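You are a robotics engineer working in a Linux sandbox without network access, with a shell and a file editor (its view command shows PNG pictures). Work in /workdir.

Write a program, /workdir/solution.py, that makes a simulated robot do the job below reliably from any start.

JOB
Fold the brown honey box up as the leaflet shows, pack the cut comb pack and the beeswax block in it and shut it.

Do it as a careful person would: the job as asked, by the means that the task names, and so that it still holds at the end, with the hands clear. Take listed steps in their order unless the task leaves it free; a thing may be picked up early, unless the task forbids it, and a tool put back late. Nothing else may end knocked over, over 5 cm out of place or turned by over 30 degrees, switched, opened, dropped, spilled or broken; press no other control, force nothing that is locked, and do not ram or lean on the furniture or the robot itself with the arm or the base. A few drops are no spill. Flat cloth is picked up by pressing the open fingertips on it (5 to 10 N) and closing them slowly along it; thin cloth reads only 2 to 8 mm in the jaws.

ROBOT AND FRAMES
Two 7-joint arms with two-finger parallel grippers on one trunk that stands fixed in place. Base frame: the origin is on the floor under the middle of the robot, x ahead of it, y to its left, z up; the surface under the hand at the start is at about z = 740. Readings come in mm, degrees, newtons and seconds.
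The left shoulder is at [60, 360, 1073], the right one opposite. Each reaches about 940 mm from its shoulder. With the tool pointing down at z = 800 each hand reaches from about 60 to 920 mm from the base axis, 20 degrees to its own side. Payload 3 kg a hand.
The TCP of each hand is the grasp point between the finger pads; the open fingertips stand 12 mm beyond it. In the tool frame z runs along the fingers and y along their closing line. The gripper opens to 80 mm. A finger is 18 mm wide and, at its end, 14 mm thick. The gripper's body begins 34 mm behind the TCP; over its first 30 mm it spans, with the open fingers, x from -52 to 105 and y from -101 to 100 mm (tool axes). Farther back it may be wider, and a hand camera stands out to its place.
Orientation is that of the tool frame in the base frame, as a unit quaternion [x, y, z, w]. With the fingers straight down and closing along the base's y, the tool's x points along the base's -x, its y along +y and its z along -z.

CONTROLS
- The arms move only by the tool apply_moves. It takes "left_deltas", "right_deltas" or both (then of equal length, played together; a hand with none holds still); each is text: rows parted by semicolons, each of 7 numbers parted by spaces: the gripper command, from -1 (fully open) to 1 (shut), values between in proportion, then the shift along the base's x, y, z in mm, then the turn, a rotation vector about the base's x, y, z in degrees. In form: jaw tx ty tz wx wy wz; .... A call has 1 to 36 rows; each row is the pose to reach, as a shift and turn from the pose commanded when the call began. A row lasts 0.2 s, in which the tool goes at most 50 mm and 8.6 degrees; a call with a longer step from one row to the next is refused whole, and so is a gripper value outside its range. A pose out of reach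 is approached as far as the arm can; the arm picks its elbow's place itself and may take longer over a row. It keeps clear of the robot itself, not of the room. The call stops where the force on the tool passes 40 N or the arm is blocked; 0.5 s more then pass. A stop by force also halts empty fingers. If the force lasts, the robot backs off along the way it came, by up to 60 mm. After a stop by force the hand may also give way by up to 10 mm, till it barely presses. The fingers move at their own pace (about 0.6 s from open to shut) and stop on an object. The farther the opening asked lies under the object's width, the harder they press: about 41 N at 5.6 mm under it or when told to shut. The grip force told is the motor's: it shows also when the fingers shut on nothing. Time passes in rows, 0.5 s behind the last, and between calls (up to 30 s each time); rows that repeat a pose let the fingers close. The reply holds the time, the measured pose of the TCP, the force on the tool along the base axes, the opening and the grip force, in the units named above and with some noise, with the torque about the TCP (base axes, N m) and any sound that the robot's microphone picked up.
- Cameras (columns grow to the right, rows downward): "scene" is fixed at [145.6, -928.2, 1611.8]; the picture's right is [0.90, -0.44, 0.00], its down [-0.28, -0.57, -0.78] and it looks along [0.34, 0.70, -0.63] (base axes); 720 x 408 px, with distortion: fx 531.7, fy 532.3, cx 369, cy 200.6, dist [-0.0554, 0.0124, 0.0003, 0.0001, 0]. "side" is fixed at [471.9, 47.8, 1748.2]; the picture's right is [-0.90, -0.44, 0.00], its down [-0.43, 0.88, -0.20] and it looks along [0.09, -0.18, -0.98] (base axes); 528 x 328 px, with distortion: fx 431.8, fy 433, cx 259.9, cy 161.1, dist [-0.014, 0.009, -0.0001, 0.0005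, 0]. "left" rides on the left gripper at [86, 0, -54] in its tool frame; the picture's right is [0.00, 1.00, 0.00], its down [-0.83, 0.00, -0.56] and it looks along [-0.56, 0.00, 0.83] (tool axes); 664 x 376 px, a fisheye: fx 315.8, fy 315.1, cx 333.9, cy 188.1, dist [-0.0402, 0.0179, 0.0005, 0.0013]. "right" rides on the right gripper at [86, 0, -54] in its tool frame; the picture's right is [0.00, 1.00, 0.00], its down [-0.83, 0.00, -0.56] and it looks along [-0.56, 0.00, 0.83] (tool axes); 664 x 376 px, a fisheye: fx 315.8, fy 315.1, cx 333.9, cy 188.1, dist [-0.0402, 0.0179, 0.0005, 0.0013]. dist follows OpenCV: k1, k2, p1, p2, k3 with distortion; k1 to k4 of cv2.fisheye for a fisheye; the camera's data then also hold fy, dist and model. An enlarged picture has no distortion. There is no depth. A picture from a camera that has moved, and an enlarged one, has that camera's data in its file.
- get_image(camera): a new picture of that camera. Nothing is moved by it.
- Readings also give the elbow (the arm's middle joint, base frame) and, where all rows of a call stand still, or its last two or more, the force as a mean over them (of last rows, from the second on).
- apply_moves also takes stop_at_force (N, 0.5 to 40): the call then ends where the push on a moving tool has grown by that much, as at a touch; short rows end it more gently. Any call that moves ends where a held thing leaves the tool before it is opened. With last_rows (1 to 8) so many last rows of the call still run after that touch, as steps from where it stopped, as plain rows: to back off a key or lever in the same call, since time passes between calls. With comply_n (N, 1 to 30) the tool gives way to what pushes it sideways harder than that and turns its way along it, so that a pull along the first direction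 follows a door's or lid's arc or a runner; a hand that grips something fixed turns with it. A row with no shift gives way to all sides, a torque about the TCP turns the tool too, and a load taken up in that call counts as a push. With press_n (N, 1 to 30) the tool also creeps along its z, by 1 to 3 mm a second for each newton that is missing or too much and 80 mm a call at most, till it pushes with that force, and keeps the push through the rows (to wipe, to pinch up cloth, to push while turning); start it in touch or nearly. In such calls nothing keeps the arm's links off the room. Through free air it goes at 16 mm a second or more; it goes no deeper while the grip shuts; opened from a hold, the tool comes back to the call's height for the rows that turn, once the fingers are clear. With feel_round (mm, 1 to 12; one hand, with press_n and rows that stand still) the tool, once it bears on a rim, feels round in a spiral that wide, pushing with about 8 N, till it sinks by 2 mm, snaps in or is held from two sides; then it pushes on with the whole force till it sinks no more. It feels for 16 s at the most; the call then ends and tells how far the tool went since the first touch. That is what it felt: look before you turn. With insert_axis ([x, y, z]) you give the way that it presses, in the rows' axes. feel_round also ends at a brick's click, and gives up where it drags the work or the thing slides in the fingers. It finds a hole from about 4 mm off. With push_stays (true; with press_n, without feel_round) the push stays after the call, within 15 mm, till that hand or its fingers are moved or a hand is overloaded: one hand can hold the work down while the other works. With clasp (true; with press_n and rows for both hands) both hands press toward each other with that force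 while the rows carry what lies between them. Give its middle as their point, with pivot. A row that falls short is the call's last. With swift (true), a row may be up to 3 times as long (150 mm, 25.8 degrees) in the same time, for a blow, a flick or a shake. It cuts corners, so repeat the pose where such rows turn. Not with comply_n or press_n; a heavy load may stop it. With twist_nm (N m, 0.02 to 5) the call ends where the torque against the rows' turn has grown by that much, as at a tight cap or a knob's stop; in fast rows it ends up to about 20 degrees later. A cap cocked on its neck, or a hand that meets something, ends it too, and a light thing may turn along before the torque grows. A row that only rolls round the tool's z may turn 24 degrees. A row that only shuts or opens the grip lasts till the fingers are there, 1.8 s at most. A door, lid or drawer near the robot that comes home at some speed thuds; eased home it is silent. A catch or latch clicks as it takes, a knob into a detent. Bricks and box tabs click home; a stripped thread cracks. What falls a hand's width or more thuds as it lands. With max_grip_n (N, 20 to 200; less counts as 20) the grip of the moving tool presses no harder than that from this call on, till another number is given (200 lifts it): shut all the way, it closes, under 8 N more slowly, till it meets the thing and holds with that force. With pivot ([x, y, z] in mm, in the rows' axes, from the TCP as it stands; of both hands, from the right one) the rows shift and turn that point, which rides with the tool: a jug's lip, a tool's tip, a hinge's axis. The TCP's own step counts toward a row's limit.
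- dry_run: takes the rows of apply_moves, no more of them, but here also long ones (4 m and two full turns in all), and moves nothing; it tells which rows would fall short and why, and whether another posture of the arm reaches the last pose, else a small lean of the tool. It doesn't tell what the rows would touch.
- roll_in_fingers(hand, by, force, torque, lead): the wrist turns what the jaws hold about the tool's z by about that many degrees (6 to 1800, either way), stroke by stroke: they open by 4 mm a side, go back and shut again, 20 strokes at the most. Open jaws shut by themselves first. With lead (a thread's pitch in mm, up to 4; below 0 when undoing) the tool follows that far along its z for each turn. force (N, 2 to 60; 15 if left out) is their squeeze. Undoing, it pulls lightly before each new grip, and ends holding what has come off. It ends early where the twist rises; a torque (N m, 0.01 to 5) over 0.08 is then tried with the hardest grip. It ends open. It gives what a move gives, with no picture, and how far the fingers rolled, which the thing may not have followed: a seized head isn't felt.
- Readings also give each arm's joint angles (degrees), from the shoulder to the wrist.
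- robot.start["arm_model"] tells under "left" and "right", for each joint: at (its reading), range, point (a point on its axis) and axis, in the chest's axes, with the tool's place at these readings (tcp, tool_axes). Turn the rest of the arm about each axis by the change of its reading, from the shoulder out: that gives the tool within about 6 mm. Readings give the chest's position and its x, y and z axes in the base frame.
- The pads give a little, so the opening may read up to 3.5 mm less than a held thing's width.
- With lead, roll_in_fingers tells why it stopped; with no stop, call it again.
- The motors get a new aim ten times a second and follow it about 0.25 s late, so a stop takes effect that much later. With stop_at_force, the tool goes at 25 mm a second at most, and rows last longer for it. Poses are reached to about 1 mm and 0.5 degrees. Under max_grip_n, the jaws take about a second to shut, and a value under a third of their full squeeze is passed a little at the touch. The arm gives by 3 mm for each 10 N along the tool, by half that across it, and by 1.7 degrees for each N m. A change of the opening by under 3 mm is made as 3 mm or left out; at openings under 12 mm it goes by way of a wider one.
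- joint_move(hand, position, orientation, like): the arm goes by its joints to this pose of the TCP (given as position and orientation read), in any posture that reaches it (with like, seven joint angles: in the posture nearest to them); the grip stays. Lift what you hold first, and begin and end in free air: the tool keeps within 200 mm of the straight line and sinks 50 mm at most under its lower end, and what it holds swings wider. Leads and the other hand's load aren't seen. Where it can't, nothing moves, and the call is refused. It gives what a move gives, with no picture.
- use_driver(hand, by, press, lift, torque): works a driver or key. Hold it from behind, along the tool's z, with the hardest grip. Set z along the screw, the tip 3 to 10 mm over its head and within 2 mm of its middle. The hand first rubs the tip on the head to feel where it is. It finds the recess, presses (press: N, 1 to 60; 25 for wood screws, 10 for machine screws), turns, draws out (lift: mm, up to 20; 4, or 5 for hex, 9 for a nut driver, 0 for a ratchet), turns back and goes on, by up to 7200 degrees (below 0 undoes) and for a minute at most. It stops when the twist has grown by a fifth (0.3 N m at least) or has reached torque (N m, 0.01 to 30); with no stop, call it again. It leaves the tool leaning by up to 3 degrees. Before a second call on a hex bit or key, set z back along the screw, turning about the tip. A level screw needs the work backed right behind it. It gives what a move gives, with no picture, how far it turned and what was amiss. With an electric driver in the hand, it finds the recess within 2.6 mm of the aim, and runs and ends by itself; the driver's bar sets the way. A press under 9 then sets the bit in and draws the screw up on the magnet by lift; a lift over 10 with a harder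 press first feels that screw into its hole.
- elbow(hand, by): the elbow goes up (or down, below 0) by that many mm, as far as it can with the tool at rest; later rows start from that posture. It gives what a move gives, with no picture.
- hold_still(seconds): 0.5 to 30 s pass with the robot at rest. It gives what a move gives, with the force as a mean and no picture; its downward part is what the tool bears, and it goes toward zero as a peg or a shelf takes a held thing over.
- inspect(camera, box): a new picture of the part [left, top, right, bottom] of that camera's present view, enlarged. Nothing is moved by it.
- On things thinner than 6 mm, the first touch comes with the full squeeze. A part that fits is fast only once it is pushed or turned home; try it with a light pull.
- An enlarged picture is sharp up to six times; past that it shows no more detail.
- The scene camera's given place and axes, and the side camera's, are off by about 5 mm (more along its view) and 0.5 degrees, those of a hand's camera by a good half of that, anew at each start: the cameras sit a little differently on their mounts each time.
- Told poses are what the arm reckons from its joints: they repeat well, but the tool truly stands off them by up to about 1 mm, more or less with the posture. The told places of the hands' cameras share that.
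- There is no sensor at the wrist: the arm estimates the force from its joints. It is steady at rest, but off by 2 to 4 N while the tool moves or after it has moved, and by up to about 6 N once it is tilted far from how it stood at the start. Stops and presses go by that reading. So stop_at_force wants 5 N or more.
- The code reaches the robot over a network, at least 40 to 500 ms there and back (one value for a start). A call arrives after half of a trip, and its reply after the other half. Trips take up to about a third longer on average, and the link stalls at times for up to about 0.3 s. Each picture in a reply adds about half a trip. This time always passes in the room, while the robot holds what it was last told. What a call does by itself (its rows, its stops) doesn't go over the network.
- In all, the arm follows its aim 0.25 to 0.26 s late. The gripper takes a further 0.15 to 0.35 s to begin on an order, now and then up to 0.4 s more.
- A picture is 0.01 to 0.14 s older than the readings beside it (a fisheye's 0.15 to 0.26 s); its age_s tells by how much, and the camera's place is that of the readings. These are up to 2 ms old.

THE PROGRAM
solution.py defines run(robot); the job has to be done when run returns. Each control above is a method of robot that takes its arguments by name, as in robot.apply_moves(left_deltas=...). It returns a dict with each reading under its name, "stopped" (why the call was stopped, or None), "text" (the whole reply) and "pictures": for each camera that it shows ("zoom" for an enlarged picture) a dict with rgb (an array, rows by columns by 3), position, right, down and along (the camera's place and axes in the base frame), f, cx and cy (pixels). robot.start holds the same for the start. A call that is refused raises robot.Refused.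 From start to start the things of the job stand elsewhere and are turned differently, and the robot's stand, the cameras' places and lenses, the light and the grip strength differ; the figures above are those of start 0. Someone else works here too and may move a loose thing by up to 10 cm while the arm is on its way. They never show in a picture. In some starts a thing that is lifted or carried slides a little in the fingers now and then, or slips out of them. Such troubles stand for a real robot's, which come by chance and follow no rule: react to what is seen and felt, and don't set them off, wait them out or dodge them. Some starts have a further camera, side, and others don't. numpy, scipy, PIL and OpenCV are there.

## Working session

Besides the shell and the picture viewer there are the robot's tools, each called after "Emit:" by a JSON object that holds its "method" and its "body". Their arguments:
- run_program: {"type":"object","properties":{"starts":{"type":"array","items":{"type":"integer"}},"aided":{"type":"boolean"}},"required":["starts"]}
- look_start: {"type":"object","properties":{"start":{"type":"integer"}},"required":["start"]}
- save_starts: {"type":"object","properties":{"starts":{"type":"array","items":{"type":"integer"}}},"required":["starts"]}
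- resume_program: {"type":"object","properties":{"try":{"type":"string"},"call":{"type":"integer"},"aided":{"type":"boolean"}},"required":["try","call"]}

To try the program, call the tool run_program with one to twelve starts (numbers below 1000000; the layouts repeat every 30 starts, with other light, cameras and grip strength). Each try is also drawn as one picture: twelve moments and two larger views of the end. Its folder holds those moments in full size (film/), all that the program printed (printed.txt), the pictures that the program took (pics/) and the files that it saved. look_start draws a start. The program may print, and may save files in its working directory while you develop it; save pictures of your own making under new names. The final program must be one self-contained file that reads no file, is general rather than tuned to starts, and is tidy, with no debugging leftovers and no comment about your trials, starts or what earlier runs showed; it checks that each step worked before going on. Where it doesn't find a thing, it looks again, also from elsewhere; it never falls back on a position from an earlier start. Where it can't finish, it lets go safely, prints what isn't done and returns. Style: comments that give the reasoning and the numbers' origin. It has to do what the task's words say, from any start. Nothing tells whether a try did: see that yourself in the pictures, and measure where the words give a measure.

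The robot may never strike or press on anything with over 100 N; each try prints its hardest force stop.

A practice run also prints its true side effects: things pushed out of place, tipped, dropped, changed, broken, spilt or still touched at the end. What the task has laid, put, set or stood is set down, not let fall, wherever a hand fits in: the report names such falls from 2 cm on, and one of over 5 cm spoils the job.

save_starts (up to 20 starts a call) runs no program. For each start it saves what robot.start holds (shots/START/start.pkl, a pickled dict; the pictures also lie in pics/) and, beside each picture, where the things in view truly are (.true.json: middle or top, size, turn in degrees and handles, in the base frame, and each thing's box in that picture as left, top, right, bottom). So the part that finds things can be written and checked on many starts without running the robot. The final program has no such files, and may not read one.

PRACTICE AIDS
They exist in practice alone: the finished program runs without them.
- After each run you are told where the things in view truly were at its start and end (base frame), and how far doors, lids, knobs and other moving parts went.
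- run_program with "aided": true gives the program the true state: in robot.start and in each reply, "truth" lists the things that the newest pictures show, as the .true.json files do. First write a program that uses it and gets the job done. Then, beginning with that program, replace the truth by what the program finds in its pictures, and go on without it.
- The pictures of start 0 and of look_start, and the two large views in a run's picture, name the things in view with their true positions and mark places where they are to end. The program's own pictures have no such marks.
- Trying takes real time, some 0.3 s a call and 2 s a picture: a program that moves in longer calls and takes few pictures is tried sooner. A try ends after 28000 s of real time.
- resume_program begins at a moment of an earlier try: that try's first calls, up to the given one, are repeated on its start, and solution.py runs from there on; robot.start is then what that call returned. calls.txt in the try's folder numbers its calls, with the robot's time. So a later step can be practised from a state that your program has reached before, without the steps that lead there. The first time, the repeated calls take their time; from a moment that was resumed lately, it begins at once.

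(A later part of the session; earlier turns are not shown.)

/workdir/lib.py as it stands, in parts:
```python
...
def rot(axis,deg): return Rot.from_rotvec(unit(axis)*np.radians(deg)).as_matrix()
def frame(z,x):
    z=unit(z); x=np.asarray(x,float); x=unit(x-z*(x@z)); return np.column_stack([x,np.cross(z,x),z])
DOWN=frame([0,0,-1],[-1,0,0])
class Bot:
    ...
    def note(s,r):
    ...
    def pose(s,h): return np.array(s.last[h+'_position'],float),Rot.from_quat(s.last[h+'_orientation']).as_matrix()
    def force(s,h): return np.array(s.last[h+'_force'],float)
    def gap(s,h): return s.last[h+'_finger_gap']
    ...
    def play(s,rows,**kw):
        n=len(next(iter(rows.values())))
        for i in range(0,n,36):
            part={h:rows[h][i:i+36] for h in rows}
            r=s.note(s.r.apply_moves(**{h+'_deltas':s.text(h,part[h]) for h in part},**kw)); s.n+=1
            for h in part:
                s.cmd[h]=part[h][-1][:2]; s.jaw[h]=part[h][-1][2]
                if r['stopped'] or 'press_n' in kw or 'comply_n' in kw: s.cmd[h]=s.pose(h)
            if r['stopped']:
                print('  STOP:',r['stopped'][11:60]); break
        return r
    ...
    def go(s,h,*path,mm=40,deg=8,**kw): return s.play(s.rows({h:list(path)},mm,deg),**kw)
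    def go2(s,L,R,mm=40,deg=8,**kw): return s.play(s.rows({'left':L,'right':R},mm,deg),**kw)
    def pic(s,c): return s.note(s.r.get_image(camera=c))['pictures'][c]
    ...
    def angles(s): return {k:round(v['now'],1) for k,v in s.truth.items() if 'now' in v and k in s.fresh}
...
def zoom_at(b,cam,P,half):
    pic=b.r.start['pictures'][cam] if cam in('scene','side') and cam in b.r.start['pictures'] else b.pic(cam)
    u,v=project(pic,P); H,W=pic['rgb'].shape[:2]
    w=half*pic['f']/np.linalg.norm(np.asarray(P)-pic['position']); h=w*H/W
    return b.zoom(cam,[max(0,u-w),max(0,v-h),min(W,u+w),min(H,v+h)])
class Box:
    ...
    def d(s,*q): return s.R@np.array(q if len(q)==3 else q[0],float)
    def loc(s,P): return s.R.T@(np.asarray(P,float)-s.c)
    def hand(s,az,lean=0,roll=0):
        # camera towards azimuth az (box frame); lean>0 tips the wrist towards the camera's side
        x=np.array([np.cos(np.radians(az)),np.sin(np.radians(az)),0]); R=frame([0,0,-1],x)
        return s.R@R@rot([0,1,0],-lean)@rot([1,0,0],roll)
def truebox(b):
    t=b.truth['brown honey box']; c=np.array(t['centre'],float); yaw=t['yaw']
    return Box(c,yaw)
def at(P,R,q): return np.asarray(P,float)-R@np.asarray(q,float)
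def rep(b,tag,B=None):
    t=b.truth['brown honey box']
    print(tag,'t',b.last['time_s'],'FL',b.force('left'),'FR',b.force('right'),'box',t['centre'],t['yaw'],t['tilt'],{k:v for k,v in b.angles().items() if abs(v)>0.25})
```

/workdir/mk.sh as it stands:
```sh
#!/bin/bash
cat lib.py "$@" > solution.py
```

Emit:
{"method": "run_program", "body": {"starts": [5], "aided": true}}

```text
start 5: the program ran to its end; ended at 99 s after 80 calls; force stops 3, the hardest at 40 N; side effects: honey box left side is still touched; picture: runs/008_start5/film.png
truly, at the start (base frame, mm): brown honey box middle [481.0, -61.0, 741.0], turned -90.0 degrees; cut comb pack middle [527.0, 220.0, 750.0], turned -14.0 degrees; brown honey box inside top [483.0, -61.0, 743.0], turned -90.0 degrees; beeswax block middle [529.0, -324.0, 748.0], turned 92.0 degrees; brown honey box left lid wing middle [645.0, 28.0, 741.0], turned to 0.0 degrees (shut 90.0, open 0.0); brown honey box left back ear middle [563.0, 38.0, 741.0], turned to 0.0 degrees (shut 90.0, open 0.0); brown honey box left side middle [481.0, 37.0, 741.0], turned to 0.0 degrees (shut 90.0, open 0.0); brown honey box right back ear middle [565.0, -158.0, 741.0], turned to 0.0 degrees (shut 90.0, open 0.0); brown honey box lid middle [643.0, -60.0, 741.0], turned to -0.0 degrees (shut 90.0, open 0.0); brown honey box back wall middle [565.0, -60.0, 741.0], turned to -0.0 degrees (shut 90.0, open 0.0); brown honey box right side middle [482.0, -159.0, 741.0], turned to 0.0 degrees (shut 90.0, open 0.0); brown honey box lid flap middle [716.0, -59.0, 741.0], turned to 0.0 degrees (shut 90.0, open 0.0); brown honey box right lid wing middle [646.0, -148.0, 741.0], turned to 0.0 degrees (shut 90.0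, open 0.0); leaflet middle [885.0, -42.0, 873.0], turned -87.0 degrees; brown honey box left front ear middle [395.0, 36.0, 741.0], turned to -0.0 degrees (shut 90.0, open 0.0); brown honey box right front ear middle [397.0, -160.0, 741.0], turned to -0.0 degrees (shut 90.0, open 0.0)
truly, at the end (base frame, mm): brown honey box middle [482.0, -60.0, 741.0], turned -90.0 degrees; cut comb pack middle [527.0, 220.0, 750.0], turned -14.0 degrees; brown honey box inside top [484.0, -60.0, 743.0], turned -90.0 degrees; beeswax block middle [529.0, -324.0, 748.0], turned 92.0 degrees; brown honey box left side middle [482.0, 38.0, 741.0], turned to -0.1 degrees (shut 90.0, open 0.0); brown honey box right side middle [482.0, -158.0, 742.0], turned to 0.7 degrees (shut 90.0, open 0.0); brown honey box left back ear middle [564.0, 38.0, 742.0], turned to 0.2 degrees (shut 90.0, open 0.0); brown honey box left front ear middle [396.0, 38.0, 742.0], turned to 0.2 degrees (shut 90.0, open 0.0); brown honey box right front ear middle [397.0, -158.0, 742.0], turned to -0.0 degrees (shut 90.0, open 0.0); brown honey box right back ear middle [565.0, -158.0, 742.0], turned to 0.0 degrees (shut 90.0, open 0.0); brown honey box front wall middle [399.0, -60.0, 742.0], turned to 0.1 degrees (shut 90.0, open 0.0); brown honey box back wall middle [565.0, -60.0, 742.0], turned to 0.0 degrees (shut 90.0, open 0.0); brown honey box wall top middle [374.0, -60.0, 742.0], turned to -0.0 degrees (shut 90.0, open 0.0); brown honey box inner wall middle [349.0, -61.0, 742.0], turned to -0.0 degrees (shut 90.0, open 0.0); brown honey box left lid wing middle [646.0, 28.0, 742.0], turned to 0.4 degrees (shut 90.0, open 0.0); brown honey box right lid wing middle [646.0, -147.0, 742.0], turned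 to -0.0 degrees (shut 90.0, open 0.0)
truly, parts that move: brown honey box left lid wing turns from 90 (shut) to 0 (open) degrees: 0 at the start, 0 to 0.4 on the way, 0.4 at the end; brown honey box left back ear turns from 90 (shut) to 0 (open) degrees: 0 at the start, 0 to 0.2 on the way, 0.2 at the end; brown honey box left side turns from 90 (shut) to 0 (open) degrees: 0 at the start, -0.1 to 4.5 on the way, -0.1 at the end; brown honey box right back ear turns from 90 (shut) to 0 (open) degrees: 0 at the start, 0 to 0 on the way, 0 at the end; brown honey box lid turns from 90 (shut) to 0 (open) degrees: -0 at the start, -0 to -0 on the way, 0 at the end; brown honey box back wall turns from 90 (shut) to 0 (open) degrees: -0 at the start, -0 to 1.4 on the way, 0 at the end; brown honey box right side turns from 90 (shut) to 0 (open) degrees: 0 at the start, 0 to 0.7 on the way, 0.7 at the end; brown honey box lid flap turns from 90 (shut) to 0 (open) degrees: 0 at the start, 0 to 0 on the way, 0 at the end

lean 0 roll 10 gap 79.2 h 20.90 model 20.58 n [-0.2 16.1 98.7] [-1.8 -2.  12.7]
lean 0 roll 20 gap 78.7 h 29.40 model 29.04 n [-0.2 32.7 94.5] [-1.2 -2.2 13.3]
lean 0 roll 30 gap 78.1 h 36.80 model 37.02 n [-0.4 49.1 87.1] [-1.4 -2.7 14.7]
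lean 0 roll 38 gap 77.9 h 42.20 model 42.37 n [-0.1 60.8 79.4] [-2.1 -2.7 13.9]
pad down t 76.1 FL [-4.5  3.3 19.3] FR [-0.9  0.6  0.5] box [481.0, -61.0, 741.0] -90.0 0 {}
[119.2  -0.7   1.3]
push t 77.3 FL [-4.4  3.3 19.1] FR [-0.4 -9.6  2.3] box [481.0, -61.0, 741.0] -90.0 0 {}
[119.1  -0.8   1.7]
lifted t 78.2 FL [-4.4  3.8 19.3] FR [ 0.6 -9.7 -1.9] box [481.0, -61.0, 742.0] -90.0 0 {}
[119.1  -0.8   4.3]
lifted t 79.0 FL [-4.1  3.7 19.1] FR [-0.1 -9.4 -1.5] box [481.0, -61.0, 743.0] -90.0 1 {'left side': 0.8, 'back wall': 0.3}
[117.1  -0.6  16.6]
lifted t 80.5 FL [-3.7  4.6 18.5] FR [ -1.  -14.   -2.2] box [482.0, -60.0, 748.0] -90.0 5 {'left lid wing': 0.4, 'left side': 4.5, 'back wall': 1.4}
held t 83.1 FL [-4.1  5.2 19.4] FR [ -1.1 -13.9  -2.3] box [482.0, -60.0, 748.0] -90.0 5 {'left lid wing': 0.4, 'left side': 4.5, 'back wall': 1.4}
released t 83.9 FL [-4.4  5.4 20.4] FR [-1.3  1.8 -2.7] box [482.0, -60.0, 741.0] -90.0 0 {'left lid wing': 0.4, 'right side': 0.7}
later t 86.6 FL [-4.   4.9 19.4] FR [-1.3  2.4 -2.5] box [482.0, -60.0, 741.0] -90.0 0 {'left lid wing': 0.4, 'right side': 0.7}
pad10 down t 88.7 FL [-4.6  3.2 19.1] FR [-0.2  1.3  1.2] box [482.0, -60.0, 741.0] -90.0 0 {'left lid wing': 0.4, 'right side': 0.7}
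[118.3  -0.1   2.2]
push t 89.9 FL [-4.3  3.3 18.9] FR [-0.6 -6.5  2.3] box [482.0, -60.0, 741.0] -90.0 0 {'left lid wing': 0.4, 'right side': 0.6}
[118.2  -0.3   2.8]
lifted t 90.7 FL [-4.6  3.9 19.5] FR [ 0.2 -9.8 -0.8] box [482.0, -60.0, 742.0] -90.0 0 {'left lid wing': 0.4, 'right side': 0.6}
[118.   -0.1   4.5]
lifted t 91.6 FL [-4.8  3.8 19.5] FR [ -0.1 -10.1  -1.5] box [482.0, -60.0, 742.0] -90.0 1 {'left lid wing': 0.4, 'left side': 0.5, 'right side': 0.6}
[111.7  -0.4  17.8]
lifted t 93.2 FL [-3.7  3.6 18.6] FR [-1.7  0.1 -2. ] box [482.0, -60.0, 741.0] -90.0 0 {'left lid wing': 0.4, 'right side': 0.7}
held t 95.9 FL [-3.9  3.9 19.1] FR [-0.9 -0.1 -1.2] box [482.0, -60.0, 741.0] -90.0 0 {'left lid wing': 0.4, 'right side': 0.7}
released t 96.7 FL [-3.1  3.7 18.3] FR [-0.5  2.5 -2. ] box [482.0, -60.0, 741.0] -90.0 0 {'left lid wing': 0.4, 'right side': 0.7}
later t 99.4 FL [-3.6  3.6 18.8] FR [-0.5  2.4 -1.9] box [482.0, -60.0, 741.0] -90.0 0 {'left lid wing': 0.4, 'right side': 0.7}
```

```bash
cd /workdir; head -22 $(ls -d runs/* | tail -1)/printed.txt
```

```text
lean 0 roll 0 gap 0.0 h 12.30 model 12.00 n [ -0.  -0. 100.] [-3.4 -0.1 12. ]
lean 5 roll 0 gap 0.0 h 13.20 model 12.78 n [ 8.8 -0.2 99.6] [-2.4  0.5 13.5]
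lean 10 roll 0 gap 0.0 h 13.80 model 13.42 n [17.1  0.4 98.5] [-2.6  0.9 13. ]
  STOP: row 3 (left hand): the force on the tool passed i
lean 15 roll 0 gap 2.8 h 14.90 model 13.95 n [25.8 -0.3 96.6] [0.  0.4 2. ]
  STOP: row 3 (left hand): the force on the tool passed i
lean -5 roll 0 gap 0.0 h 13.20 model 12.80 n [-8.8  0.4 99.6] [ 1.5 -1.1  0.8]
lean -10 roll 0 gap 0.0 h 13.70 model 13.36 n [-16.9   0.   98.6] [-3.  -0.4 12.1]
  STOP: row 3 (left hand): the force on the tool passed i
lean -20 roll 0 gap 0.0 h 14.80 model 14.39 n [-34.3   0.3  93.9] [-0.1 -0.4 -0.3]
lean -30 roll 0 gap 0.2 h 15.20 model 14.93 n [-50.2   0.2  86.5] [-3.1  0.3 13.6]
lean -45 roll 0 gap 0.0 h 15.10 model 14.87 n [-70.9  -0.2  70.5] [-2.5  1.  14.8]
lean -55 roll 0 gap 0.0 h 14.70 model 14.40 n [-80.2   0.1  59.7] [-7.6 -0.5 18.9]
lean 0 roll 5 gap 0.0 h 13.50 model 13.20 n [-0.2  8.8 99.6] [-2.3 -1.8 13.1]
lean 0 roll 10 gap 0.0 h 14.60 model 14.17 n [-0.2 16.5 98.6] [-2.6 -1.5 13.2]
lean 0 roll 20 gap 0.0 h 16.30 model 16.05 n [ 0.1 33.9 94.1] [-2.3 -1.2 14.8]
lean 0 roll 0 gap 79.4 h 12.40 model 12.00 n [  0.  -0. 100.] [ 0.  -2.3  9.7]
lean 0 roll 3 gap 79.6 h 14.30 model 14.06 n [-0.2  3.8 99.9] [-1.8 -1.8 11.2]
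lean 0 roll 10 gap 79.2 h 20.90 model 20.58 n [-0.2 16.1 98.7] [-1.8 -2.  12.7]
lean 0 roll 20 gap 78.7 h 29.40 model 29.04 n [-0.2 32.7 94.5] [-1.2 -2.2 13.3]
lean 0 roll 30 gap 78.1 h 36.80 model 37.02 n [-0.4 49.1 87.1] [-1.4 -2.7 14.7]
lean 0 roll 38 gap 77.9 h 42.20 model 42.37 n [-0.1 60.8 79.4] [-2.1 -2.7 13.9]
```

```bash
cd /workdir; cat > exp/e6.py <<'E'
def J(g): return 1-g/40
def run(robot):
    b=Bot(robot); B=truebox(b); h='right'
    b.go2([([450,400,1000],DOWN,1.0)],[([450,-350,1000],DOWN,J(54))])
    b.pic('side')
    def RR(a): return B.R@rot([0,1,0],a)@B.R.T@B.hand(-90)
    def show(tag):
        p,R=b.pose(h); g=b.gap(h); print('   out',B.loc(p+R@[0,-g/2,12.3]),'in',B.loc(p+R@[0,g/2+14,12.3]),g,b.last[h+'_finger_force']); rep(b,tag)
    R=RR(2.6); q=[0,-27,12.3]
    b.go(h,(at(B.p(124,0,60),R,q),R),(at(B.p(124,0,3),R,q),R))
    b.go(h,(at(B.p(124,0,-4),R,q),R),mm=1.5); show('down')
    b.go(h,*[(b.cmd[h][0]+B.d(0,0,0),R,J(42))]*3); show('shut')
    p,R=b.cmd[h]; q=np.array([0,21+14,12.3]); piv=p+R@q
    for a in (-3,-8,-15,-22,-29):
        b.go(h,(at(piv,RR(a),q),RR(a)),deg=3); show('a %d'%a)
    zoom_at(b,'right',B.p(100,0,20),80)
    b.go(h,*[(*b.cmd[h],J(60))]*3); show('open')
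    b.note(robot.hold_still(seconds=3)); show('later')
    b.go(h,(b.cmd[h][0]+[0,0,60],b.cmd[h][1])); show('up')
E
./mk.sh exp/e6.py
```

```text
(no output)
```

Emit:
{"method": "run_program", "body": {"starts": [5], "aided": true}}

```text
start 5: the program ran to its end; ended at 22 s after 15 calls; force stops 0; side effects: none; picture: runs/009_start5/film.png
truly, at the start (base frame, mm): brown honey box middle [481.0, -61.0, 741.0], turned -90.0 degrees; cut comb pack middle [527.0, 220.0, 750.0], turned -14.0 degrees; brown honey box inside top [483.0, -61.0, 743.0], turned -90.0 degrees; beeswax block middle [529.0, -324.0, 748.0], turned 92.0 degrees; brown honey box left lid wing middle [645.0, 28.0, 741.0], turned to 0.0 degrees (shut 90.0, open 0.0); brown honey box left back ear middle [563.0, 38.0, 741.0], turned to 0.0 degrees (shut 90.0, open 0.0); brown honey box left side middle [481.0, 37.0, 741.0], turned to 0.0 degrees (shut 90.0, open 0.0); brown honey box right back ear middle [565.0, -158.0, 741.0], turned to 0.0 degrees (shut 90.0, open 0.0); brown honey box lid middle [643.0, -60.0, 741.0], turned to -0.0 degrees (shut 90.0, open 0.0); brown honey box back wall middle [565.0, -60.0, 741.0], turned to -0.0 degrees (shut 90.0, open 0.0); brown honey box right side middle [482.0, -159.0, 741.0], turned to 0.0 degrees (shut 90.0, open 0.0); brown honey box lid flap middle [716.0, -59.0, 741.0], turned to 0.0 degrees (shut 90.0, open 0.0); brown honey box right lid wing middle [646.0, -148.0, 741.0], turned to 0.0 degrees (shut 90.0, open 0.0); leaflet middle [885.0, -42.0, 873.0], turned -87.0 degrees; brown honey box left front ear middle [395.0, 36.0, 741.0], turned to -0.0 degrees (shut 90.0, open 0.0); brown honey box right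 front ear middle [397.0, -160.0, 741.0], turned to -0.0 degrees (shut 90.0, open 0.0)
truly, at the end (base frame, mm): brown honey box middle [483.0, -53.0, 741.0], turned -90.0 degrees; cut comb pack middle [527.0, 220.0, 750.0], turned -14.0 degrees; brown honey box inside top [485.0, -53.0, 743.0], turned -90.0 degrees; beeswax block middle [529.0, -324.0, 748.0], turned 92.0 degrees; brown honey box right side middle [483.0, -152.0, 742.0], turned to 0.6 degrees (shut 90.0, open 0.0); brown honey box right front ear middle [398.0, -151.0, 742.0], turned to -0.0 degrees (shut 90.0, open 0.0); brown honey box right back ear middle [566.0, -151.0, 742.0], turned to 0.6 degrees (shut 90.0, open 0.0); brown honey box front wall middle [400.0, -53.0, 742.0], turned to 0.2 degrees (shut 90.0, open 0.0); brown honey box back wall middle [566.0, -53.0, 742.0], turned to 0.1 degrees (shut 90.0, open 0.0); brown honey box wall top middle [375.0, -53.0, 742.0], turned to -0.0 degrees (shut 90.0, open 0.0); brown honey box inner wall middle [350.0, -53.0, 742.0], turned to -0.0 degrees (shut 90.0, open 0.0); brown honey box right lid wing middle [647.0, -141.0, 742.0], turned to 0.0 degrees (shut 90.0, open 0.0); brown honey box lid middle [644.0, -53.0, 742.0], turned to -0.1 degrees (shut 90.0, open 0.0); brown honey box left side middle [483.0, 45.0, 742.0], turned to 0.0 degrees (shut 90.0, open 0.0); brown honey box left front ear middle [398.0, 45.0, 742.0], turned to 0.1 degrees (shut 90.0, open 0.0); brown honey box left back ear middle [566.0, 44.0, 742.0], turned to 0.2 degrees (shut 90.0, open 0.0)
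truly, parts that move: brown honey box left lid wing turns from 90 (shut) to 0 (open) degrees: 0 at the start, 0 to 0 on the way, 0 at the end; brown honey box left back ear turns from 90 (shut) to 0 (open) degrees: 0 at the start, 0 to 0.2 on the way, 0.2 at the end; brown honey box left side turns from 90 (shut) to 0 (open) degrees: 0 at the start, 0 to 0 on the way, 0 at the end; brown honey box right back ear turns from 90 (shut) to 0 (open) degrees: 0 at the start, 0 to 0.6 on the way, 0.6 at the end; brown honey box lid turns from 90 (shut) to 0 (open) degrees: -0 at the start, -0.3 to -0 on the way, -0.1 at the end; brown honey box back wall turns from 90 (shut) to 0 (open) degrees: -0 at the start, -0 to 0.2 on the way, 0.1 at the end; brown honey box right side turns from 90 (shut) to 0 (open) degrees: 0 at the start, 0 to 5.4 on the way, 0.6 at the end; brown honey box lid flap turns from 90 (shut) to 0 (open) degrees: 0 at the start, 0 to 0 on the way, 0 at the end
   out [124.2  -0.5   0.6] in [56.4 -0.2  3.4] 53.9 0.0
down t 6.5 FL [ 0.4 -0.5 -0.4] FR [-4.1 -0.4  9.6] box [481.0, -61.0, 741.0] -90.0 0 {}
   out [118.4   0.5   0.7] in [60.9  0.7  3.4] 43.5 4.0
shut t 8.2 FL [ 0.4 -0.5 -0.5] FR [-2.9 -0.7  8.5] box [482.0, -60.0, 741.0] -89.0 0 {'right back ear': 0.6, 'lid': -0.3}
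   out [118.    0.6   4.9] in [60.8  0.8  2.6] 43.3 3.1
a -3 t 9.2 FL [ 0.3 -0.5 -0.3] FR [-0.3 -0.9  3.8] box [482.0, -60.0, 741.0] -89.0 0 {'right back ear': 0.6, 'lid': -0.3, 'right side': 5.4}
   out [116.5   0.8   9.3] in [61.4  1.   2.1] 41.5 0.0
a -8 t 10.2 FL [ 0.3 -0.6 -0.2] FR [-0.6 -2.2  4.5] box [482.0, -61.0, 741.0] -89.0 0 {'right back ear': 0.6, 'right side': 0.6}
   out [115.3   0.9  16.3] in [61.4  1.   2.4] 41.7 0.0
a -15 t 11.4 FL [ 0.3 -0.5 -0.2] FR [-0.6 -1.2  1.8] box [482.0, -61.0, 741.0] -89.0 0 {'right back ear': 0.6, 'right side': 0.6}
   out [113.2   1.1  22.9] in [61.6  1.2  2.5] 41.4 0.1
a -22 t 12.7 FL [ 0.7 -0.6 -0.1] FR [0.4 0.3 4. ] box [482.0, -61.0, 741.0] -89.0 0 {'right back ear': 0.6, 'right side': 0.6}
   out [109.8   0.7  28.6] in [61.7  1.1  2.1] 40.9 0.1
a -29 t 13.9 FL [ 0.7 -0.6 -0.2] FR [ 0.5 -2.4  6.5] box [482.0, -61.0, 741.0] -89.0 0 {'right back ear': 0.6, 'right side': 0.6}
   out [117.3   1.7  36.3] in [53.6  2.3  2. ] 58.4 0.0
open t 16.8 FL [ 0.4 -0.7 -0.1] FR [ 1.4 -3.3  7. ] box [484.0, -54.0, 741.0] -90.0 0 {'right back ear': 0.6, 'right side': 0.6}
   out [117.2   1.6  36.3] in [53.5  2.2  2. ] 58.4 0.2
later t 20.5 FL [ 0.4 -0.8 -0.2] FR [ 1.4 -3.2  6.8] box [484.0, -54.0, 741.0] -90.0 0 {'right back ear': 0.6, 'right side': 0.6}
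   out [119.   -0.3  89.7] in [54.5 -0.5 54. ] 59.7 0.1
up t 21.5 FL [ 0.9 -0.8 -0.3] FR [ 1.4 -1.2 -3.4] box [483.0, -53.0, 741.0] -90.0 0 {'right back ear': 0.6, 'right side': 0.6}
```

```bash
cd /workdir; cat > exp/e6.py <<'E'
def J(g): return 1-g/40
def run(robot):
    b=Bot(robot); B=truebox(b); h='right'
    b.go2([([450,400,1000],DOWN,1.0)],[([450,-350,1000],DOWN,J(68))])
    b.pic('side')
    def RR(a): return B.R@rot([0,1,0],a)@B.R.T@B.hand(-90)
    def show(tag):
        p,R=b.pose(h); g=b.gap(h); t=b.truth['brown honey box']
        print(tag,'out',B.loc(p+R@[0,-g/2,12.3]),'in',B.loc(p+R@[0,g/2+14,12.3]),g,b.last[h+'_finger_force'],'F',b.force(h),B.loc(t['centre']),t['tilt'],b.angles()['right side'])
    R=RR(1.5); q=[0,-34,12.3]
    b.go(h,(at(B.p(122,0,60),R,q),R),(at(B.p(122,0,3),R,q),R))
    b.go(h,(at(B.p(122,0,-7),R,q),R),mm=1.0); show('down')
    def pose(a,g,th):
        R=RR(a); p=at(B.p(76.5+42*np.cos(np.radians(th)),0,0),R,[0,-g/2,12.3])
        p[2]=at(B.p(0,0,-5.5),R,[0,g/2+14,12.3])[2]
        return p,R,J(g)
    b.go(h,*[pose(1.5,61,0)]*3); show('shut')
    for a,g in ((-2,58),(-6,55),(-11,52),(-17,49),(-23,46),(-29,43)):
        th=np.degrees(np.arcsin((2.5+(g+16)*np.sin(np.radians(-a)))/43.5))
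        b.go(h,pose(a,g,th),deg=2); show('a %d %d'%(a,th))
    zoom_at(b,'right',B.p(100,0,20),80); b.pic('side')
    b.go(h,*[(*b.cmd[h],J(60))]*3); show('open')
    b.note(robot.hold_still(seconds=3)); show('later')
    b.go(h,(b.cmd[h][0]+[0,0,60],b.cmd[h][1])); show('up')
E
./mk.sh exp/e6.py
```

```text
(no output)
```

Emit:
{"method": "run_program", "body": {"starts": [5], "aided": true}}

```text
start 5: the program ran to its end; ended at 27 s after 17 calls; force stops 0; side effects: none; picture: runs/010_start5/film.png
truly, at the start (base frame, mm): brown honey box middle [481.0, -61.0, 741.0], turned -90.0 degrees; cut comb pack middle [527.0, 220.0, 750.0], turned -14.0 degrees; brown honey box inside top [483.0, -61.0, 743.0], turned -90.0 degrees; beeswax block middle [529.0, -324.0, 748.0], turned 92.0 degrees; brown honey box left lid wing middle [645.0, 28.0, 741.0], turned to 0.0 degrees (shut 90.0, open 0.0); brown honey box left back ear middle [563.0, 38.0, 741.0], turned to 0.0 degrees (shut 90.0, open 0.0); brown honey box left side middle [481.0, 37.0, 741.0], turned to 0.0 degrees (shut 90.0, open 0.0); brown honey box right back ear middle [565.0, -158.0, 741.0], turned to 0.0 degrees (shut 90.0, open 0.0); brown honey box lid middle [643.0, -60.0, 741.0], turned to -0.0 degrees (shut 90.0, open 0.0); brown honey box back wall middle [565.0, -60.0, 741.0], turned to -0.0 degrees (shut 90.0, open 0.0); brown honey box right side middle [482.0, -159.0, 741.0], turned to 0.0 degrees (shut 90.0, open 0.0); brown honey box lid flap middle [716.0, -59.0, 741.0], turned to 0.0 degrees (shut 90.0, open 0.0); brown honey box right lid wing middle [646.0, -148.0, 741.0], turned to 0.0 degrees (shut 90.0, open 0.0); leaflet middle [885.0, -42.0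, 873.0], turned -87.0 degrees; brown honey box left front ear middle [395.0, 36.0, 741.0], turned to -0.0 degrees (shut 90.0, open 0.0); brown honey box right front ear middle [397.0, -160.0, 741.0], turned to -0.0 degrees (shut 90.0, open 0.0)
truly, at the end (base frame, mm): brown honey box middle [484.0, -55.0, 741.0], turned -90.0 degrees; cut comb pack middle [527.0, 220.0, 750.0], turned -14.0 degrees; brown honey box inside top [485.0, -55.0, 743.0], turned -90.0 degrees; beeswax block middle [529.0, -324.0, 748.0], turned 92.0 degrees; brown honey box right side middle [484.0, -152.0, 747.0], turned to 13.6 degrees (shut 90.0, open 0.0); brown honey box right front ear middle [398.0, -152.0, 747.0], turned to 0.1 degrees (shut 90.0, open 0.0); brown honey box right back ear middle [566.0, -152.0, 747.0], turned to 0.4 degrees (shut 90.0, open 0.0); brown honey box front wall middle [400.0, -55.0, 742.0], turned to 0.0 degrees (shut 90.0, open 0.0); brown honey box back wall middle [567.0, -55.0, 742.0], turned to 0.1 degrees (shut 90.0, open 0.0); brown honey box wall top middle [376.0, -55.0, 742.0], turned to -0.0 degrees (shut 90.0, open 0.0); brown honey box inner wall middle [351.0, -55.0, 742.0], turned to -0.0 degrees (shut 90.0, open 0.0); brown honey box right lid wing middle [647.0, -143.0, 742.0], turned to 0.0 degrees (shut 90.0, open 0.0); brown honey box left side middle [484.0, 43.0, 742.0], turned to 0.1 degrees (shut 90.0, open 0.0); brown honey box lid middle [645.0, -55.0, 742.0], turned to -0.1 degrees (shut 90.0, open 0.0); brown honey box left front ear middle [398.0, 43.0, 742.0], turned to 0.1 degrees (shut 90.0, open 0.0); brown honey box left back ear middle [566.0, 43.0, 742.0], turned to 0.4 degrees (shut 90.0, open 0.0)
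truly, parts that move: brown honey box left lid wing turns from 90 (shut) to 0 (open) degrees: 0 at the start, 0 to 0 on the way, 0 at the end; brown honey box left back ear turns from 90 (shut) to 0 (open) degrees: 0 at the start, 0 to 0.4 on the way, 0.4 at the end; brown honey box left side turns from 90 (shut) to 0 (open) degrees: 0 at the start, 0 to 0.1 on the way, 0.1 at the end; brown honey box right back ear turns from 90 (shut) to 0 (open) degrees: 0 at the start, 0 to 0.4 on the way, 0.4 at the end; brown honey box lid turns from 90 (shut) to 0 (open) degrees: -0 at the start, -0.2 to -0 on the way, -0.1 at the end; brown honey box back wall turns from 90 (shut) to 0 (open) degrees: -0 at the start, -0 to 0.2 on the way, 0.1 at the end; brown honey box right side turns from 90 (shut) to 0 (open) degrees: 0 at the start, 0 to 34.5 on the way, 13.6 at the end; brown honey box lid flap turns from 90 (shut) to 0 (open) degrees: 0 at the start, 0 to 0 on the way, 0 at the end
down out [121.5   0.    0.2] in [39.9 -0.5  2.8] 67.7 0.0 F [-5.6 -3.2 17.9] [0. 0. 1.] 0 0.0
shut out [119.    0.8   0.3] in [41.6  0.3  3. ] 63.4 6.0 F [-6.4 -3.2 19. ] [0. 1. 1.] 0 0.0
a -2 6 out [118.7   0.7   3.3] in [41.7  0.2  2.3] 63.0 10.5 F [-3.6 -1.5 15.6] [0. 1. 1.] 0 4.2
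a -6 13 out [118.4   1.1   7.9] in [45.7  1.1  1.8] 58.9 8.9 F [-3.6 -2.8 12. ] [0. 1. 1.] 0 10.1
a -11 20 out [117.1   1.1  12.8] in [49.   1.4  1.1] 55.1 6.3 F [-2.8 -4.8 13.6] [0. 1. 1.] 0 16.7
a -17 29 out [114.5   1.1  19.7] in [49.2  1.4  1.4] 53.8 9.9 F [-0.3 -2.9 15.4] [0. 1. 1.] 0 26.2
a -23 37 out [111.3   1.6  25.1] in [52.5  1.7  1.5] 49.3 6.7 F [-1.3 -4.9 14.6] [0. 1. 1.] 0 34.5
a -29 45 out [103.5   1.5  27.8] in [54.5  1.8  1.3] 41.7 0.2 F [ 0.2 -0.1 13. ] [1. 1. 1.] 0 13.6
open out [111.2   2.9  35.6] in [46.6  3.5  1.9] 58.9 0.1 F [ 1.1 -3.9  5.2] [-6.  3.  1.] 0 13.6
later out [111.1   2.8  35.6] in [46.5  3.4  1.9] 58.9 0.0 F [ 1.  -3.8  5.2] [-6.  3.  1.] 0 13.6
up out [113.3  -0.3  86.1] in [48.3 -0.7 50.4] 60.1 0.0 F [ 2.4 -1.2 -2.4] [-6.  3.  1.] 0 13.6
```

```bash
cd /workdir; cat >> lib.py <<'E'
def J(g): return float(np.clip(1-g/40,-1,1))
UP=np.array([0,0,1.0]); TIP=12.3
def cs(a): return np.cos(np.radians(a)),np.sin(np.radians(a))
class Curl:
    """H: hinge point on the table, u: outward, cam: camera direction (along the hinge)"""
    def __init__(s,H,u,cam,L): s.H,s.u,s.L=H,u,L; s.R0=frame(-UP,cam); s.ax=np.cross(u,UP)
    def pose(s,phi,g,d,z,gc=None):
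        Q=rot(s.ax,phi); P=s.H-d*s.u+z*UP
        return P+Q@((14+g/2)*s.u+TIP*UP),Q@s.R0,J(g if gc is None else gc)
    def solve(s,th,c,d,phimax=90):
        from scipy.optimize import brentq
        phi=min(phimax,brentq(lambda f:s.L*cs(th-f)[1]-d*cs(f)[1]-c,-20,60))
        g=s.L*cs(th-phi)[0]+d*cs(phi)[0]-14+1.5*cs(th-phi)[1]
        return phi,g
E
cat > exp/e7.py <<'E'
def run(robot):
    b=Bot(robot); B=truebox(b); h='right'
    b.go2([([450,400,1000],DOWN,1.0)],[([450,-350,1000],DOWN,-1)])
    b.pic('side')
    C=Curl(B.p(76.5,0,0),B.d(1,0,0),B.d(0,-1,0),42.7)
    def show(tag):
        p,R=b.pose(h); g=b.gap(h); t=b.truth['brown honey box']
        print(tag,'out',B.loc(p+R@[0,-g/2,12.3]),'in',B.loc(p+R@[0,g/2+14,12.3]),g,b.last[h+'_finger_force'],'F',b.force(h),B.loc(t['centre']),t['tilt'],b.angles()['right side'])
    d=48; Z=-5
    b.go(h,C.pose(-1.2,80,d,60),C.pose(-1.2,80,d,5)); b.go(h,C.pose(-1.2,80,d,Z),mm=1.0); show('down')
    b.go(h,*[C.pose(-1.2,76,d,Z,73)]*2); show('shut')
    b.go(h,*[C.pose(f,g,d,Z,g-3.5) for f,g in [C.solve(th,-0.5,d) for th in range(2,35,3)]]); show('s1')
    def release():
        b.go(h,(b.cmd[h][0]+[0,0,8],b.cmd[h][1])); show(' unpress')
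        b.go(h,(b.cmd[h][0]+[0,0,8],b.cmd[h][1],-1),(b.cmd[h][0]+[0,0,8],b.cmd[h][1],-1),C.pose(0,80,d,20)); show('   free')
    release()
    for top in (60,90,90,110,120):
        th0=b.angles()['right side']; 
        b.go(h,C.pose(-1.2,80,d,5)); b.go(h,C.pose(-1.2,80,d,Z),mm=1.0)
        f,g=C.solve(th0,42.7*cs(th0)[1],d); c=42.7*cs(th0)[1]
        b.go(h,*[C.pose(0,g,d,Z,g-3)]*2)
        b.go(h,*[C.pose(f,g,d,Z,g-3) for f,g in [C.solve(th,c,d,25) for th in np.arange(th0,top+1,2.5)]]); show('s2 %d'%top)
        if top==90: b.note(robot.hold_still(seconds=10)); show('held')
        if top==110: zoom_at(b,'right',B.p(70,0,20),60); b.pic('side')
        release()
    b.note(robot.hold_still(seconds=20)); show('later')
E
./mk.sh exp/e7.py
```

```text
(no output)
```

Emit:
{"method": "run_program", "body": {"starts": [5], "aided": true}}

```text
start 5: the program ran to its end; ended at 142 s after 48 calls; force stops 1, the hardest at 40 N; side effects: none; picture: runs/011_start5/film.png
truly, at the start (base frame, mm): brown honey box middle [481.0, -61.0, 741.0], turned -90.0 degrees; cut comb pack middle [527.0, 220.0, 750.0], turned -14.0 degrees; brown honey box inside top [483.0, -61.0, 743.0], turned -90.0 degrees; beeswax block middle [529.0, -324.0, 748.0], turned 92.0 degrees; brown honey box left lid wing middle [645.0, 28.0, 741.0], turned to 0.0 degrees (shut 90.0, open 0.0); brown honey box left back ear middle [563.0, 38.0, 741.0], turned to 0.0 degrees (shut 90.0, open 0.0); brown honey box left side middle [481.0, 37.0, 741.0], turned to 0.0 degrees (shut 90.0, open 0.0); brown honey box right back ear middle [565.0, -158.0, 741.0], turned to 0.0 degrees (shut 90.0, open 0.0); brown honey box lid middle [643.0, -60.0, 741.0], turned to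 -0.0 degrees (shut 90.0, open 0.0); brown honey box back wall middle [565.0, -60.0, 741.0], turned to -0.0 degrees (shut 90.0, open 0.0); brown honey box right side middle [482.0, -159.0, 741.0], turned to 0.0 degrees (shut 90.0, open 0.0); brown honey box lid flap middle [716.0, -59.0, 741.0], turned to 0.0 degrees (shut 90.0, open 0.0); brown honey box right lid wing middle [646.0, -148.0, 741.0], turned to 0.0 degrees (shut 90.0, open 0.0); leaflet middle [885.0, -42.0, 873.0], turned -87.0 degrees; brown honey box left front ear middle [395.0, 36.0, 741.0], turned to -0.0 degrees (shut 90.0, open 0.0); brown honey box right front ear middle [397.0, -160.0, 741.0], turned to -0.0 degrees (shut 90.0, open 0.0)
truly, at the end (base frame, mm): brown honey box middle [487.0, -57.0, 742.0], turned -89.0 degrees; cut comb pack middle [527.0, 220.0, 750.0], turned -14.0 degrees; brown honey box inside top [489.0, -57.0, 743.0], turned -89.0 degrees; beeswax block middle [529.0, -324.0, 748.0], turned 92.0 degrees; brown honey box right side middle [489.0, -155.0, 742.0], turned to 1.4 degrees (shut 90.0, open 0.0); brown honey box right front ear middle [404.0, -156.0, 742.0], turned to 0.0 degrees (shut 90.0, open 0.0); brown honey box right back ear middle [571.0, -154.0, 742.0], turned to 0.4 degrees (shut 90.0, open 0.0); brown honey box front wall middle [404.0, -58.0, 742.0], turned to 0.0 degrees (shut 90.0, open 0.0); brown honey box back wall middle [571.0, -56.0, 742.0], turned to 0.0 degrees (shut 90.0, open 0.0); brown honey box wall top middle [379.0, -59.0, 742.0], turned to -0.0 degrees (shut 90.0, open 0.0); brown honey box inner wall middle [355.0, -59.0, 742.0], turned to -0.0 degrees (shut 90.0, open 0.0); brown honey box right lid wing middle [653.0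, -143.0, 742.0], turned to 0.0 degrees (shut 90.0, open 0.0); brown honey box left side middle [486.0, 41.0, 742.0], turned to 0.1 degrees (shut 90.0, open 0.0); brown honey box lid middle [649.0, -55.0, 742.0], turned to -0.0 degrees (shut 90.0, open 0.0); brown honey box left front ear middle [401.0, 39.0, 742.0], turned to 0.1 degrees (shut 90.0, open 0.0); brown honey box left back ear middle [569.0, 42.0, 742.0], turned to 0.3 degrees (shut 90.0, open 0.0)
truly, parts that move: brown honey box left lid wing turns from 90 (shut) to 0 (open) degrees: 0 at the start, 0 to 0 on the way, 0 at the end; brown honey box left back ear turns from 90 (shut) to 0 (open) degrees: 0 at the start, 0 to 0.3 on the way, 0.3 at the end; brown honey box left side turns from 90 (shut) to 0 (open) degrees: 0 at the start, 0 to 0.1 on the way, 0.1 at the end; brown honey box right back ear turns from 90 (shut) to 0 (open) degrees: 0 at the start, 0 to 0.4 on the way, 0.4 at the end; brown honey box lid turns from 90 (shut) to 0 (open) degrees: -0 at the start, -0.1 to -0 on the way, -0 at the end; brown honey box back wall turns from 90 (shut) to 0 (open) degrees: -0 at the start, -0 to 0.1 on the way, 0 at the end; brown honey box right side turns from 90 (shut) to 0 (open) degrees: 0 at the start, 0 to 1.4 on the way, 1.4 at the end; brown honey box lid flap turns from 90 (shut) to 0 (open) degrees: 0 at the start, 0 to 0 on the way, 0 at the end
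down out [122.    0.5   0.4] in [28.3 -0.2  3. ] 79.8 0.0 F [-6.7 -4.3 16.1] [0. 1. 1.] 0 0.0
shut out [118.9   1.4   0.3] in [29.2  1.2  3. ] 75.8 7.2 F [-7.  -5.  17.3] [0. 2. 1.] 0 -0.0
s1 out [111.9   1.6  22.8] in [28.9  1.5  1.5] 71.7 0.0 F [-1.1 -3.7  8.3] [-1.  2.  1.] 0 0.0
 unpress out [111.2  -0.   25.6] in [30.4 -0.1  3.5] 69.8 0.1 F [-0.1 -0.2 -2.3] [-1.  2.  1.] 0 0.0
   free out [122.8  -0.4  20.6] in [29.  -0.8 20.1] 79.8 0.0 F [-1.3 -0.4 -0.8] [-1.  2.  1.] 0 0.0
s2 60 out [98.5  1.1 32.2] in [29.7  0.7  1.6] 61.3 0.1 F [-2.6 -4.2 11.7] [0. 3. 1.] 0 0.1
 unpress out [99.6  0.2 35.7] in [29.6 -0.1  3.5] 63.0 0.0 F [ 1.1 -0.7 -1.4] [0. 2. 1.] 0 0.1
   free out [122.4   0.6  20.2] in [28.4  0.8 20.4] 80.0 0.0 F [-1.4  0.5 -2.8] [0. 2. 1.] 0 0.1
s2 90 out [84.2  1.1 26. ] in [30.   1.2  1.4] 45.6 0.1 F [-0.8 -5.5 13.2] [0. 3. 1.] 0 0.3
held out [84.   1.4 25.9] in [29.6  1.5  1.3] 45.8 0.0 F [-0.5 -4.8 13. ] [0. 3. 1.] 0 0.3
 unpress out [85.1 -0.1 29.6] in [29.   0.1  3.4] 47.9 0.1 F [ 0.1 -0.5 -1.9] [0. 3. 1.] 0 0.3
   free out [121.9   0.1  20.3] in [28.1 -0.1 20.3] 79.8 0.1 F [ 0.   0.1 -3.3] [0. 3. 1.] 0 0.3
s2 90 out [83.3  1.4 25.5] in [30.1  1.4  1.3] 44.5 0.1 F [-1.7 -6.2 12.2] [1. 4. 1.] 0 0.1
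held out [83.4  1.4 25.6] in [29.8  1.4  1.4] 44.8 0.0 F [-0.6 -4.6 11.7] [1. 4. 1.] 0 0.1
 unpress out [84.4  0.1 28.9] in [29.3 -0.1  3.3] 46.8 0.0 F [ 0.3 -1.1 -1.7] [0. 4. 2.] 0 0.1
   free out [121.7   0.4  20.1] in [27.9 -0.  19.9] 79.8 0.1 F [-0.9 -1.1 -2.6] [0. 4. 2.] 0 0.1
s2 110 out [71.5  1.  19.7] in [30.6  1.1  1.1] 30.9 0.0 F [ 0.  -7.2 16.6] [1. 5. 1.] 0 0.1
 unpress out [72.1 -0.  23. ] in [29.  -0.1  3. ] 33.5 0.1 F [ 1.9 -1.9 -0.9] [0. 4. 1.] 0 0.1
   free out [122.1  -0.6  20.2] in [28.1 -0.8 20.2] 80.0 0.1 F [-0.3  1.8 -2.5] [-3.  5.  1.] 0 0.1
  STOP: row 13 (right hand): the force on the tool passed
s2 120 out [65.5  1.9 19.3] in [27.6  2.1  2.4] 27.5 0.1 F [ 0.5 -1.6  3.5] [-4.  6.  1.] 0 1.4
 unpress out [64.3  1.8 24.8] in [29.3  2.   8.8] 24.5 0.2 F [ 2.5 -1.5 -2.6] [-4.  6.  2.] 0 1.4
   free out [123.5  -0.5  18.5] in [29.5 -0.5 18.3] 80.0 0.1 F [-1.6  0.5 -0.6] [-4.  6.  2.] 0 1.4
later out [123.4  -0.6  18.3] in [29.4 -0.6 17.9] 80.0 0.0 F [ 0.1  0.8 -0.6] [-4.  6.  2.] 0 1.4
```

```bash
cd /workdir; head -12 $(ls -d runs/* | tail -1)/printed.txt
```

```text
down out [122.    0.5   0.4] in [28.3 -0.2  3. ] 79.8 0.0 F [-6.7 -4.3 16.1] [0. 1. 1.] 0 0.0
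shut out [118.9   1.4   0.3] in [29.2  1.2  3. ] 75.8 7.2 F [-7.  -5.  17.3] [0. 2. 1.] 0 -0.0
s1 out [111.9   1.6  22.8] in [28.9  1.5  1.5] 71.7 0.0 F [-1.1 -3.7  8.3] [-1.  2.  1.] 0 0.0
 unpress out [111.2  -0.   25.6] in [30.4 -0.1  3.5] 69.8 0.1 F [-0.1 -0.2 -2.3] [-1.  2.  1.] 0 0.0
   free out [122.8  -0.4  20.6] in [29.  -0.8 20.1] 79.8 0.0 F [-1.3 -0.4 -0.8] [-1.  2.  1.] 0 0.0
s2 60 out [98.5  1.1 32.2] in [29.7  0.7  1.6] 61.3 0.1 F [-2.6 -4.2 11.7] [0. 3. 1.] 0 0.1
 unpress out [99.6  0.2 35.7] in [29.6 -0.1  3.5] 63.0 0.0 F [ 1.1 -0.7 -1.4] [0. 2. 1.] 0 0.1
   free out [122.4   0.6  20.2] in [28.4  0.8 20.4] 80.0 0.0 F [-1.4  0.5 -2.8] [0. 2. 1.] 0 0.1
s2 90 out [84.2  1.1 26. ] in [30.   1.2  1.4] 45.6 0.1 F [-0.8 -5.5 13.2] [0. 3. 1.] 0 0.3
held out [84.   1.4 25.9] in [29.6  1.5  1.3] 45.8 0.0 F [-0.5 -4.8 13. ] [0. 3. 1.] 0 0.3
 unpress out [85.1 -0.1 29.6] in [29.   0.1  3.4] 47.9 0.1 F [ 0.1 -0.5 -1.9] [0. 3. 1.] 0 0.3
   free out [121.9   0.1  20.3] in [28.1 -0.1 20.3] 79.8 0.1 F [ 0.   0.1 -3.3] [0. 3. 1.] 0 0.3
```

```bash
cd /workdir; sed -i "s/print('  STOP:',r\['stopped'\]\[11:60\]); break/'asked' in r['stopped'] or print('  STOP:',r['stopped'][11:70]); break/" lib.py; cat > exp/e8.py <<'E'
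def run(robot):
    b=Bot(robot); B=truebox(b); h='right'
    b.go2([([450,400,1000],DOWN,1.0)],[([450,-350,1000],DOWN,-1)])
    b.pic('side')
    def st():
        p,R=b.pose(h); g=b.gap(h); o=B.loc(p+R@[0,-g/2,12.3]); i=B.loc(p+R@[0,g/2+14,12.3]); e=B.loc(b.truth['right side']['pivot'])[0]
        return '| o %.1f %.1f i %.1f %.1f g %.1f f %.1f F %.0f %.0f hinge %.0f th %.1f '%(o[0],o[2],i[0],i[2],g,b.last[h+'_finger_force'],b.force(h)[1],b.force(h)[2],e,b.angles()['right side'])
    d=30
    for Z in (-2,-6):
      for f0 in (-0.6,-2):
        for s in (2,4,7):
            B=truebox(b); C=Curl(B.p(76.5,0,0),B.d(1,0,0),B.d(0,-1,0),43)
            g=43+d-14
            b.go(h,C.pose(f0,g+6,d+3,25),C.pose(f0,g+6,d+3,25),C.pose(f0,g+6,d+3,5)); b.go(h,C.pose(f0,g+6,d+3,Z),mm=1.2)
            b.go(h,*[C.pose(f0,g+6,d+3,Z,g-3-s)]*2); t=st()
            p0=b.cmd[h]; 
            q=p0[1].T@(C.H-(d+1.5)*C.u+Z*UP-p0[0]); piv=p0[0]+p0[1]@q
            P=[(at(piv,rot(C.ax,f)@C.R0,q),rot(C.ax,f)@C.R0) for f in np.linspace(f0,11,9)[1:]]
            b.go(h,*P); print(Z,f0,s,t,st())
            b.go(h,(b.cmd[h][0]+[0,0,10]+3*C.u,b.cmd[h][1]),(b.cmd[h][0]+[0,0,30]+3*C.u,b.cmd[h][1],J(g+6)))
E
./mk.sh exp/e8.py
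```

```text
(no output)
```

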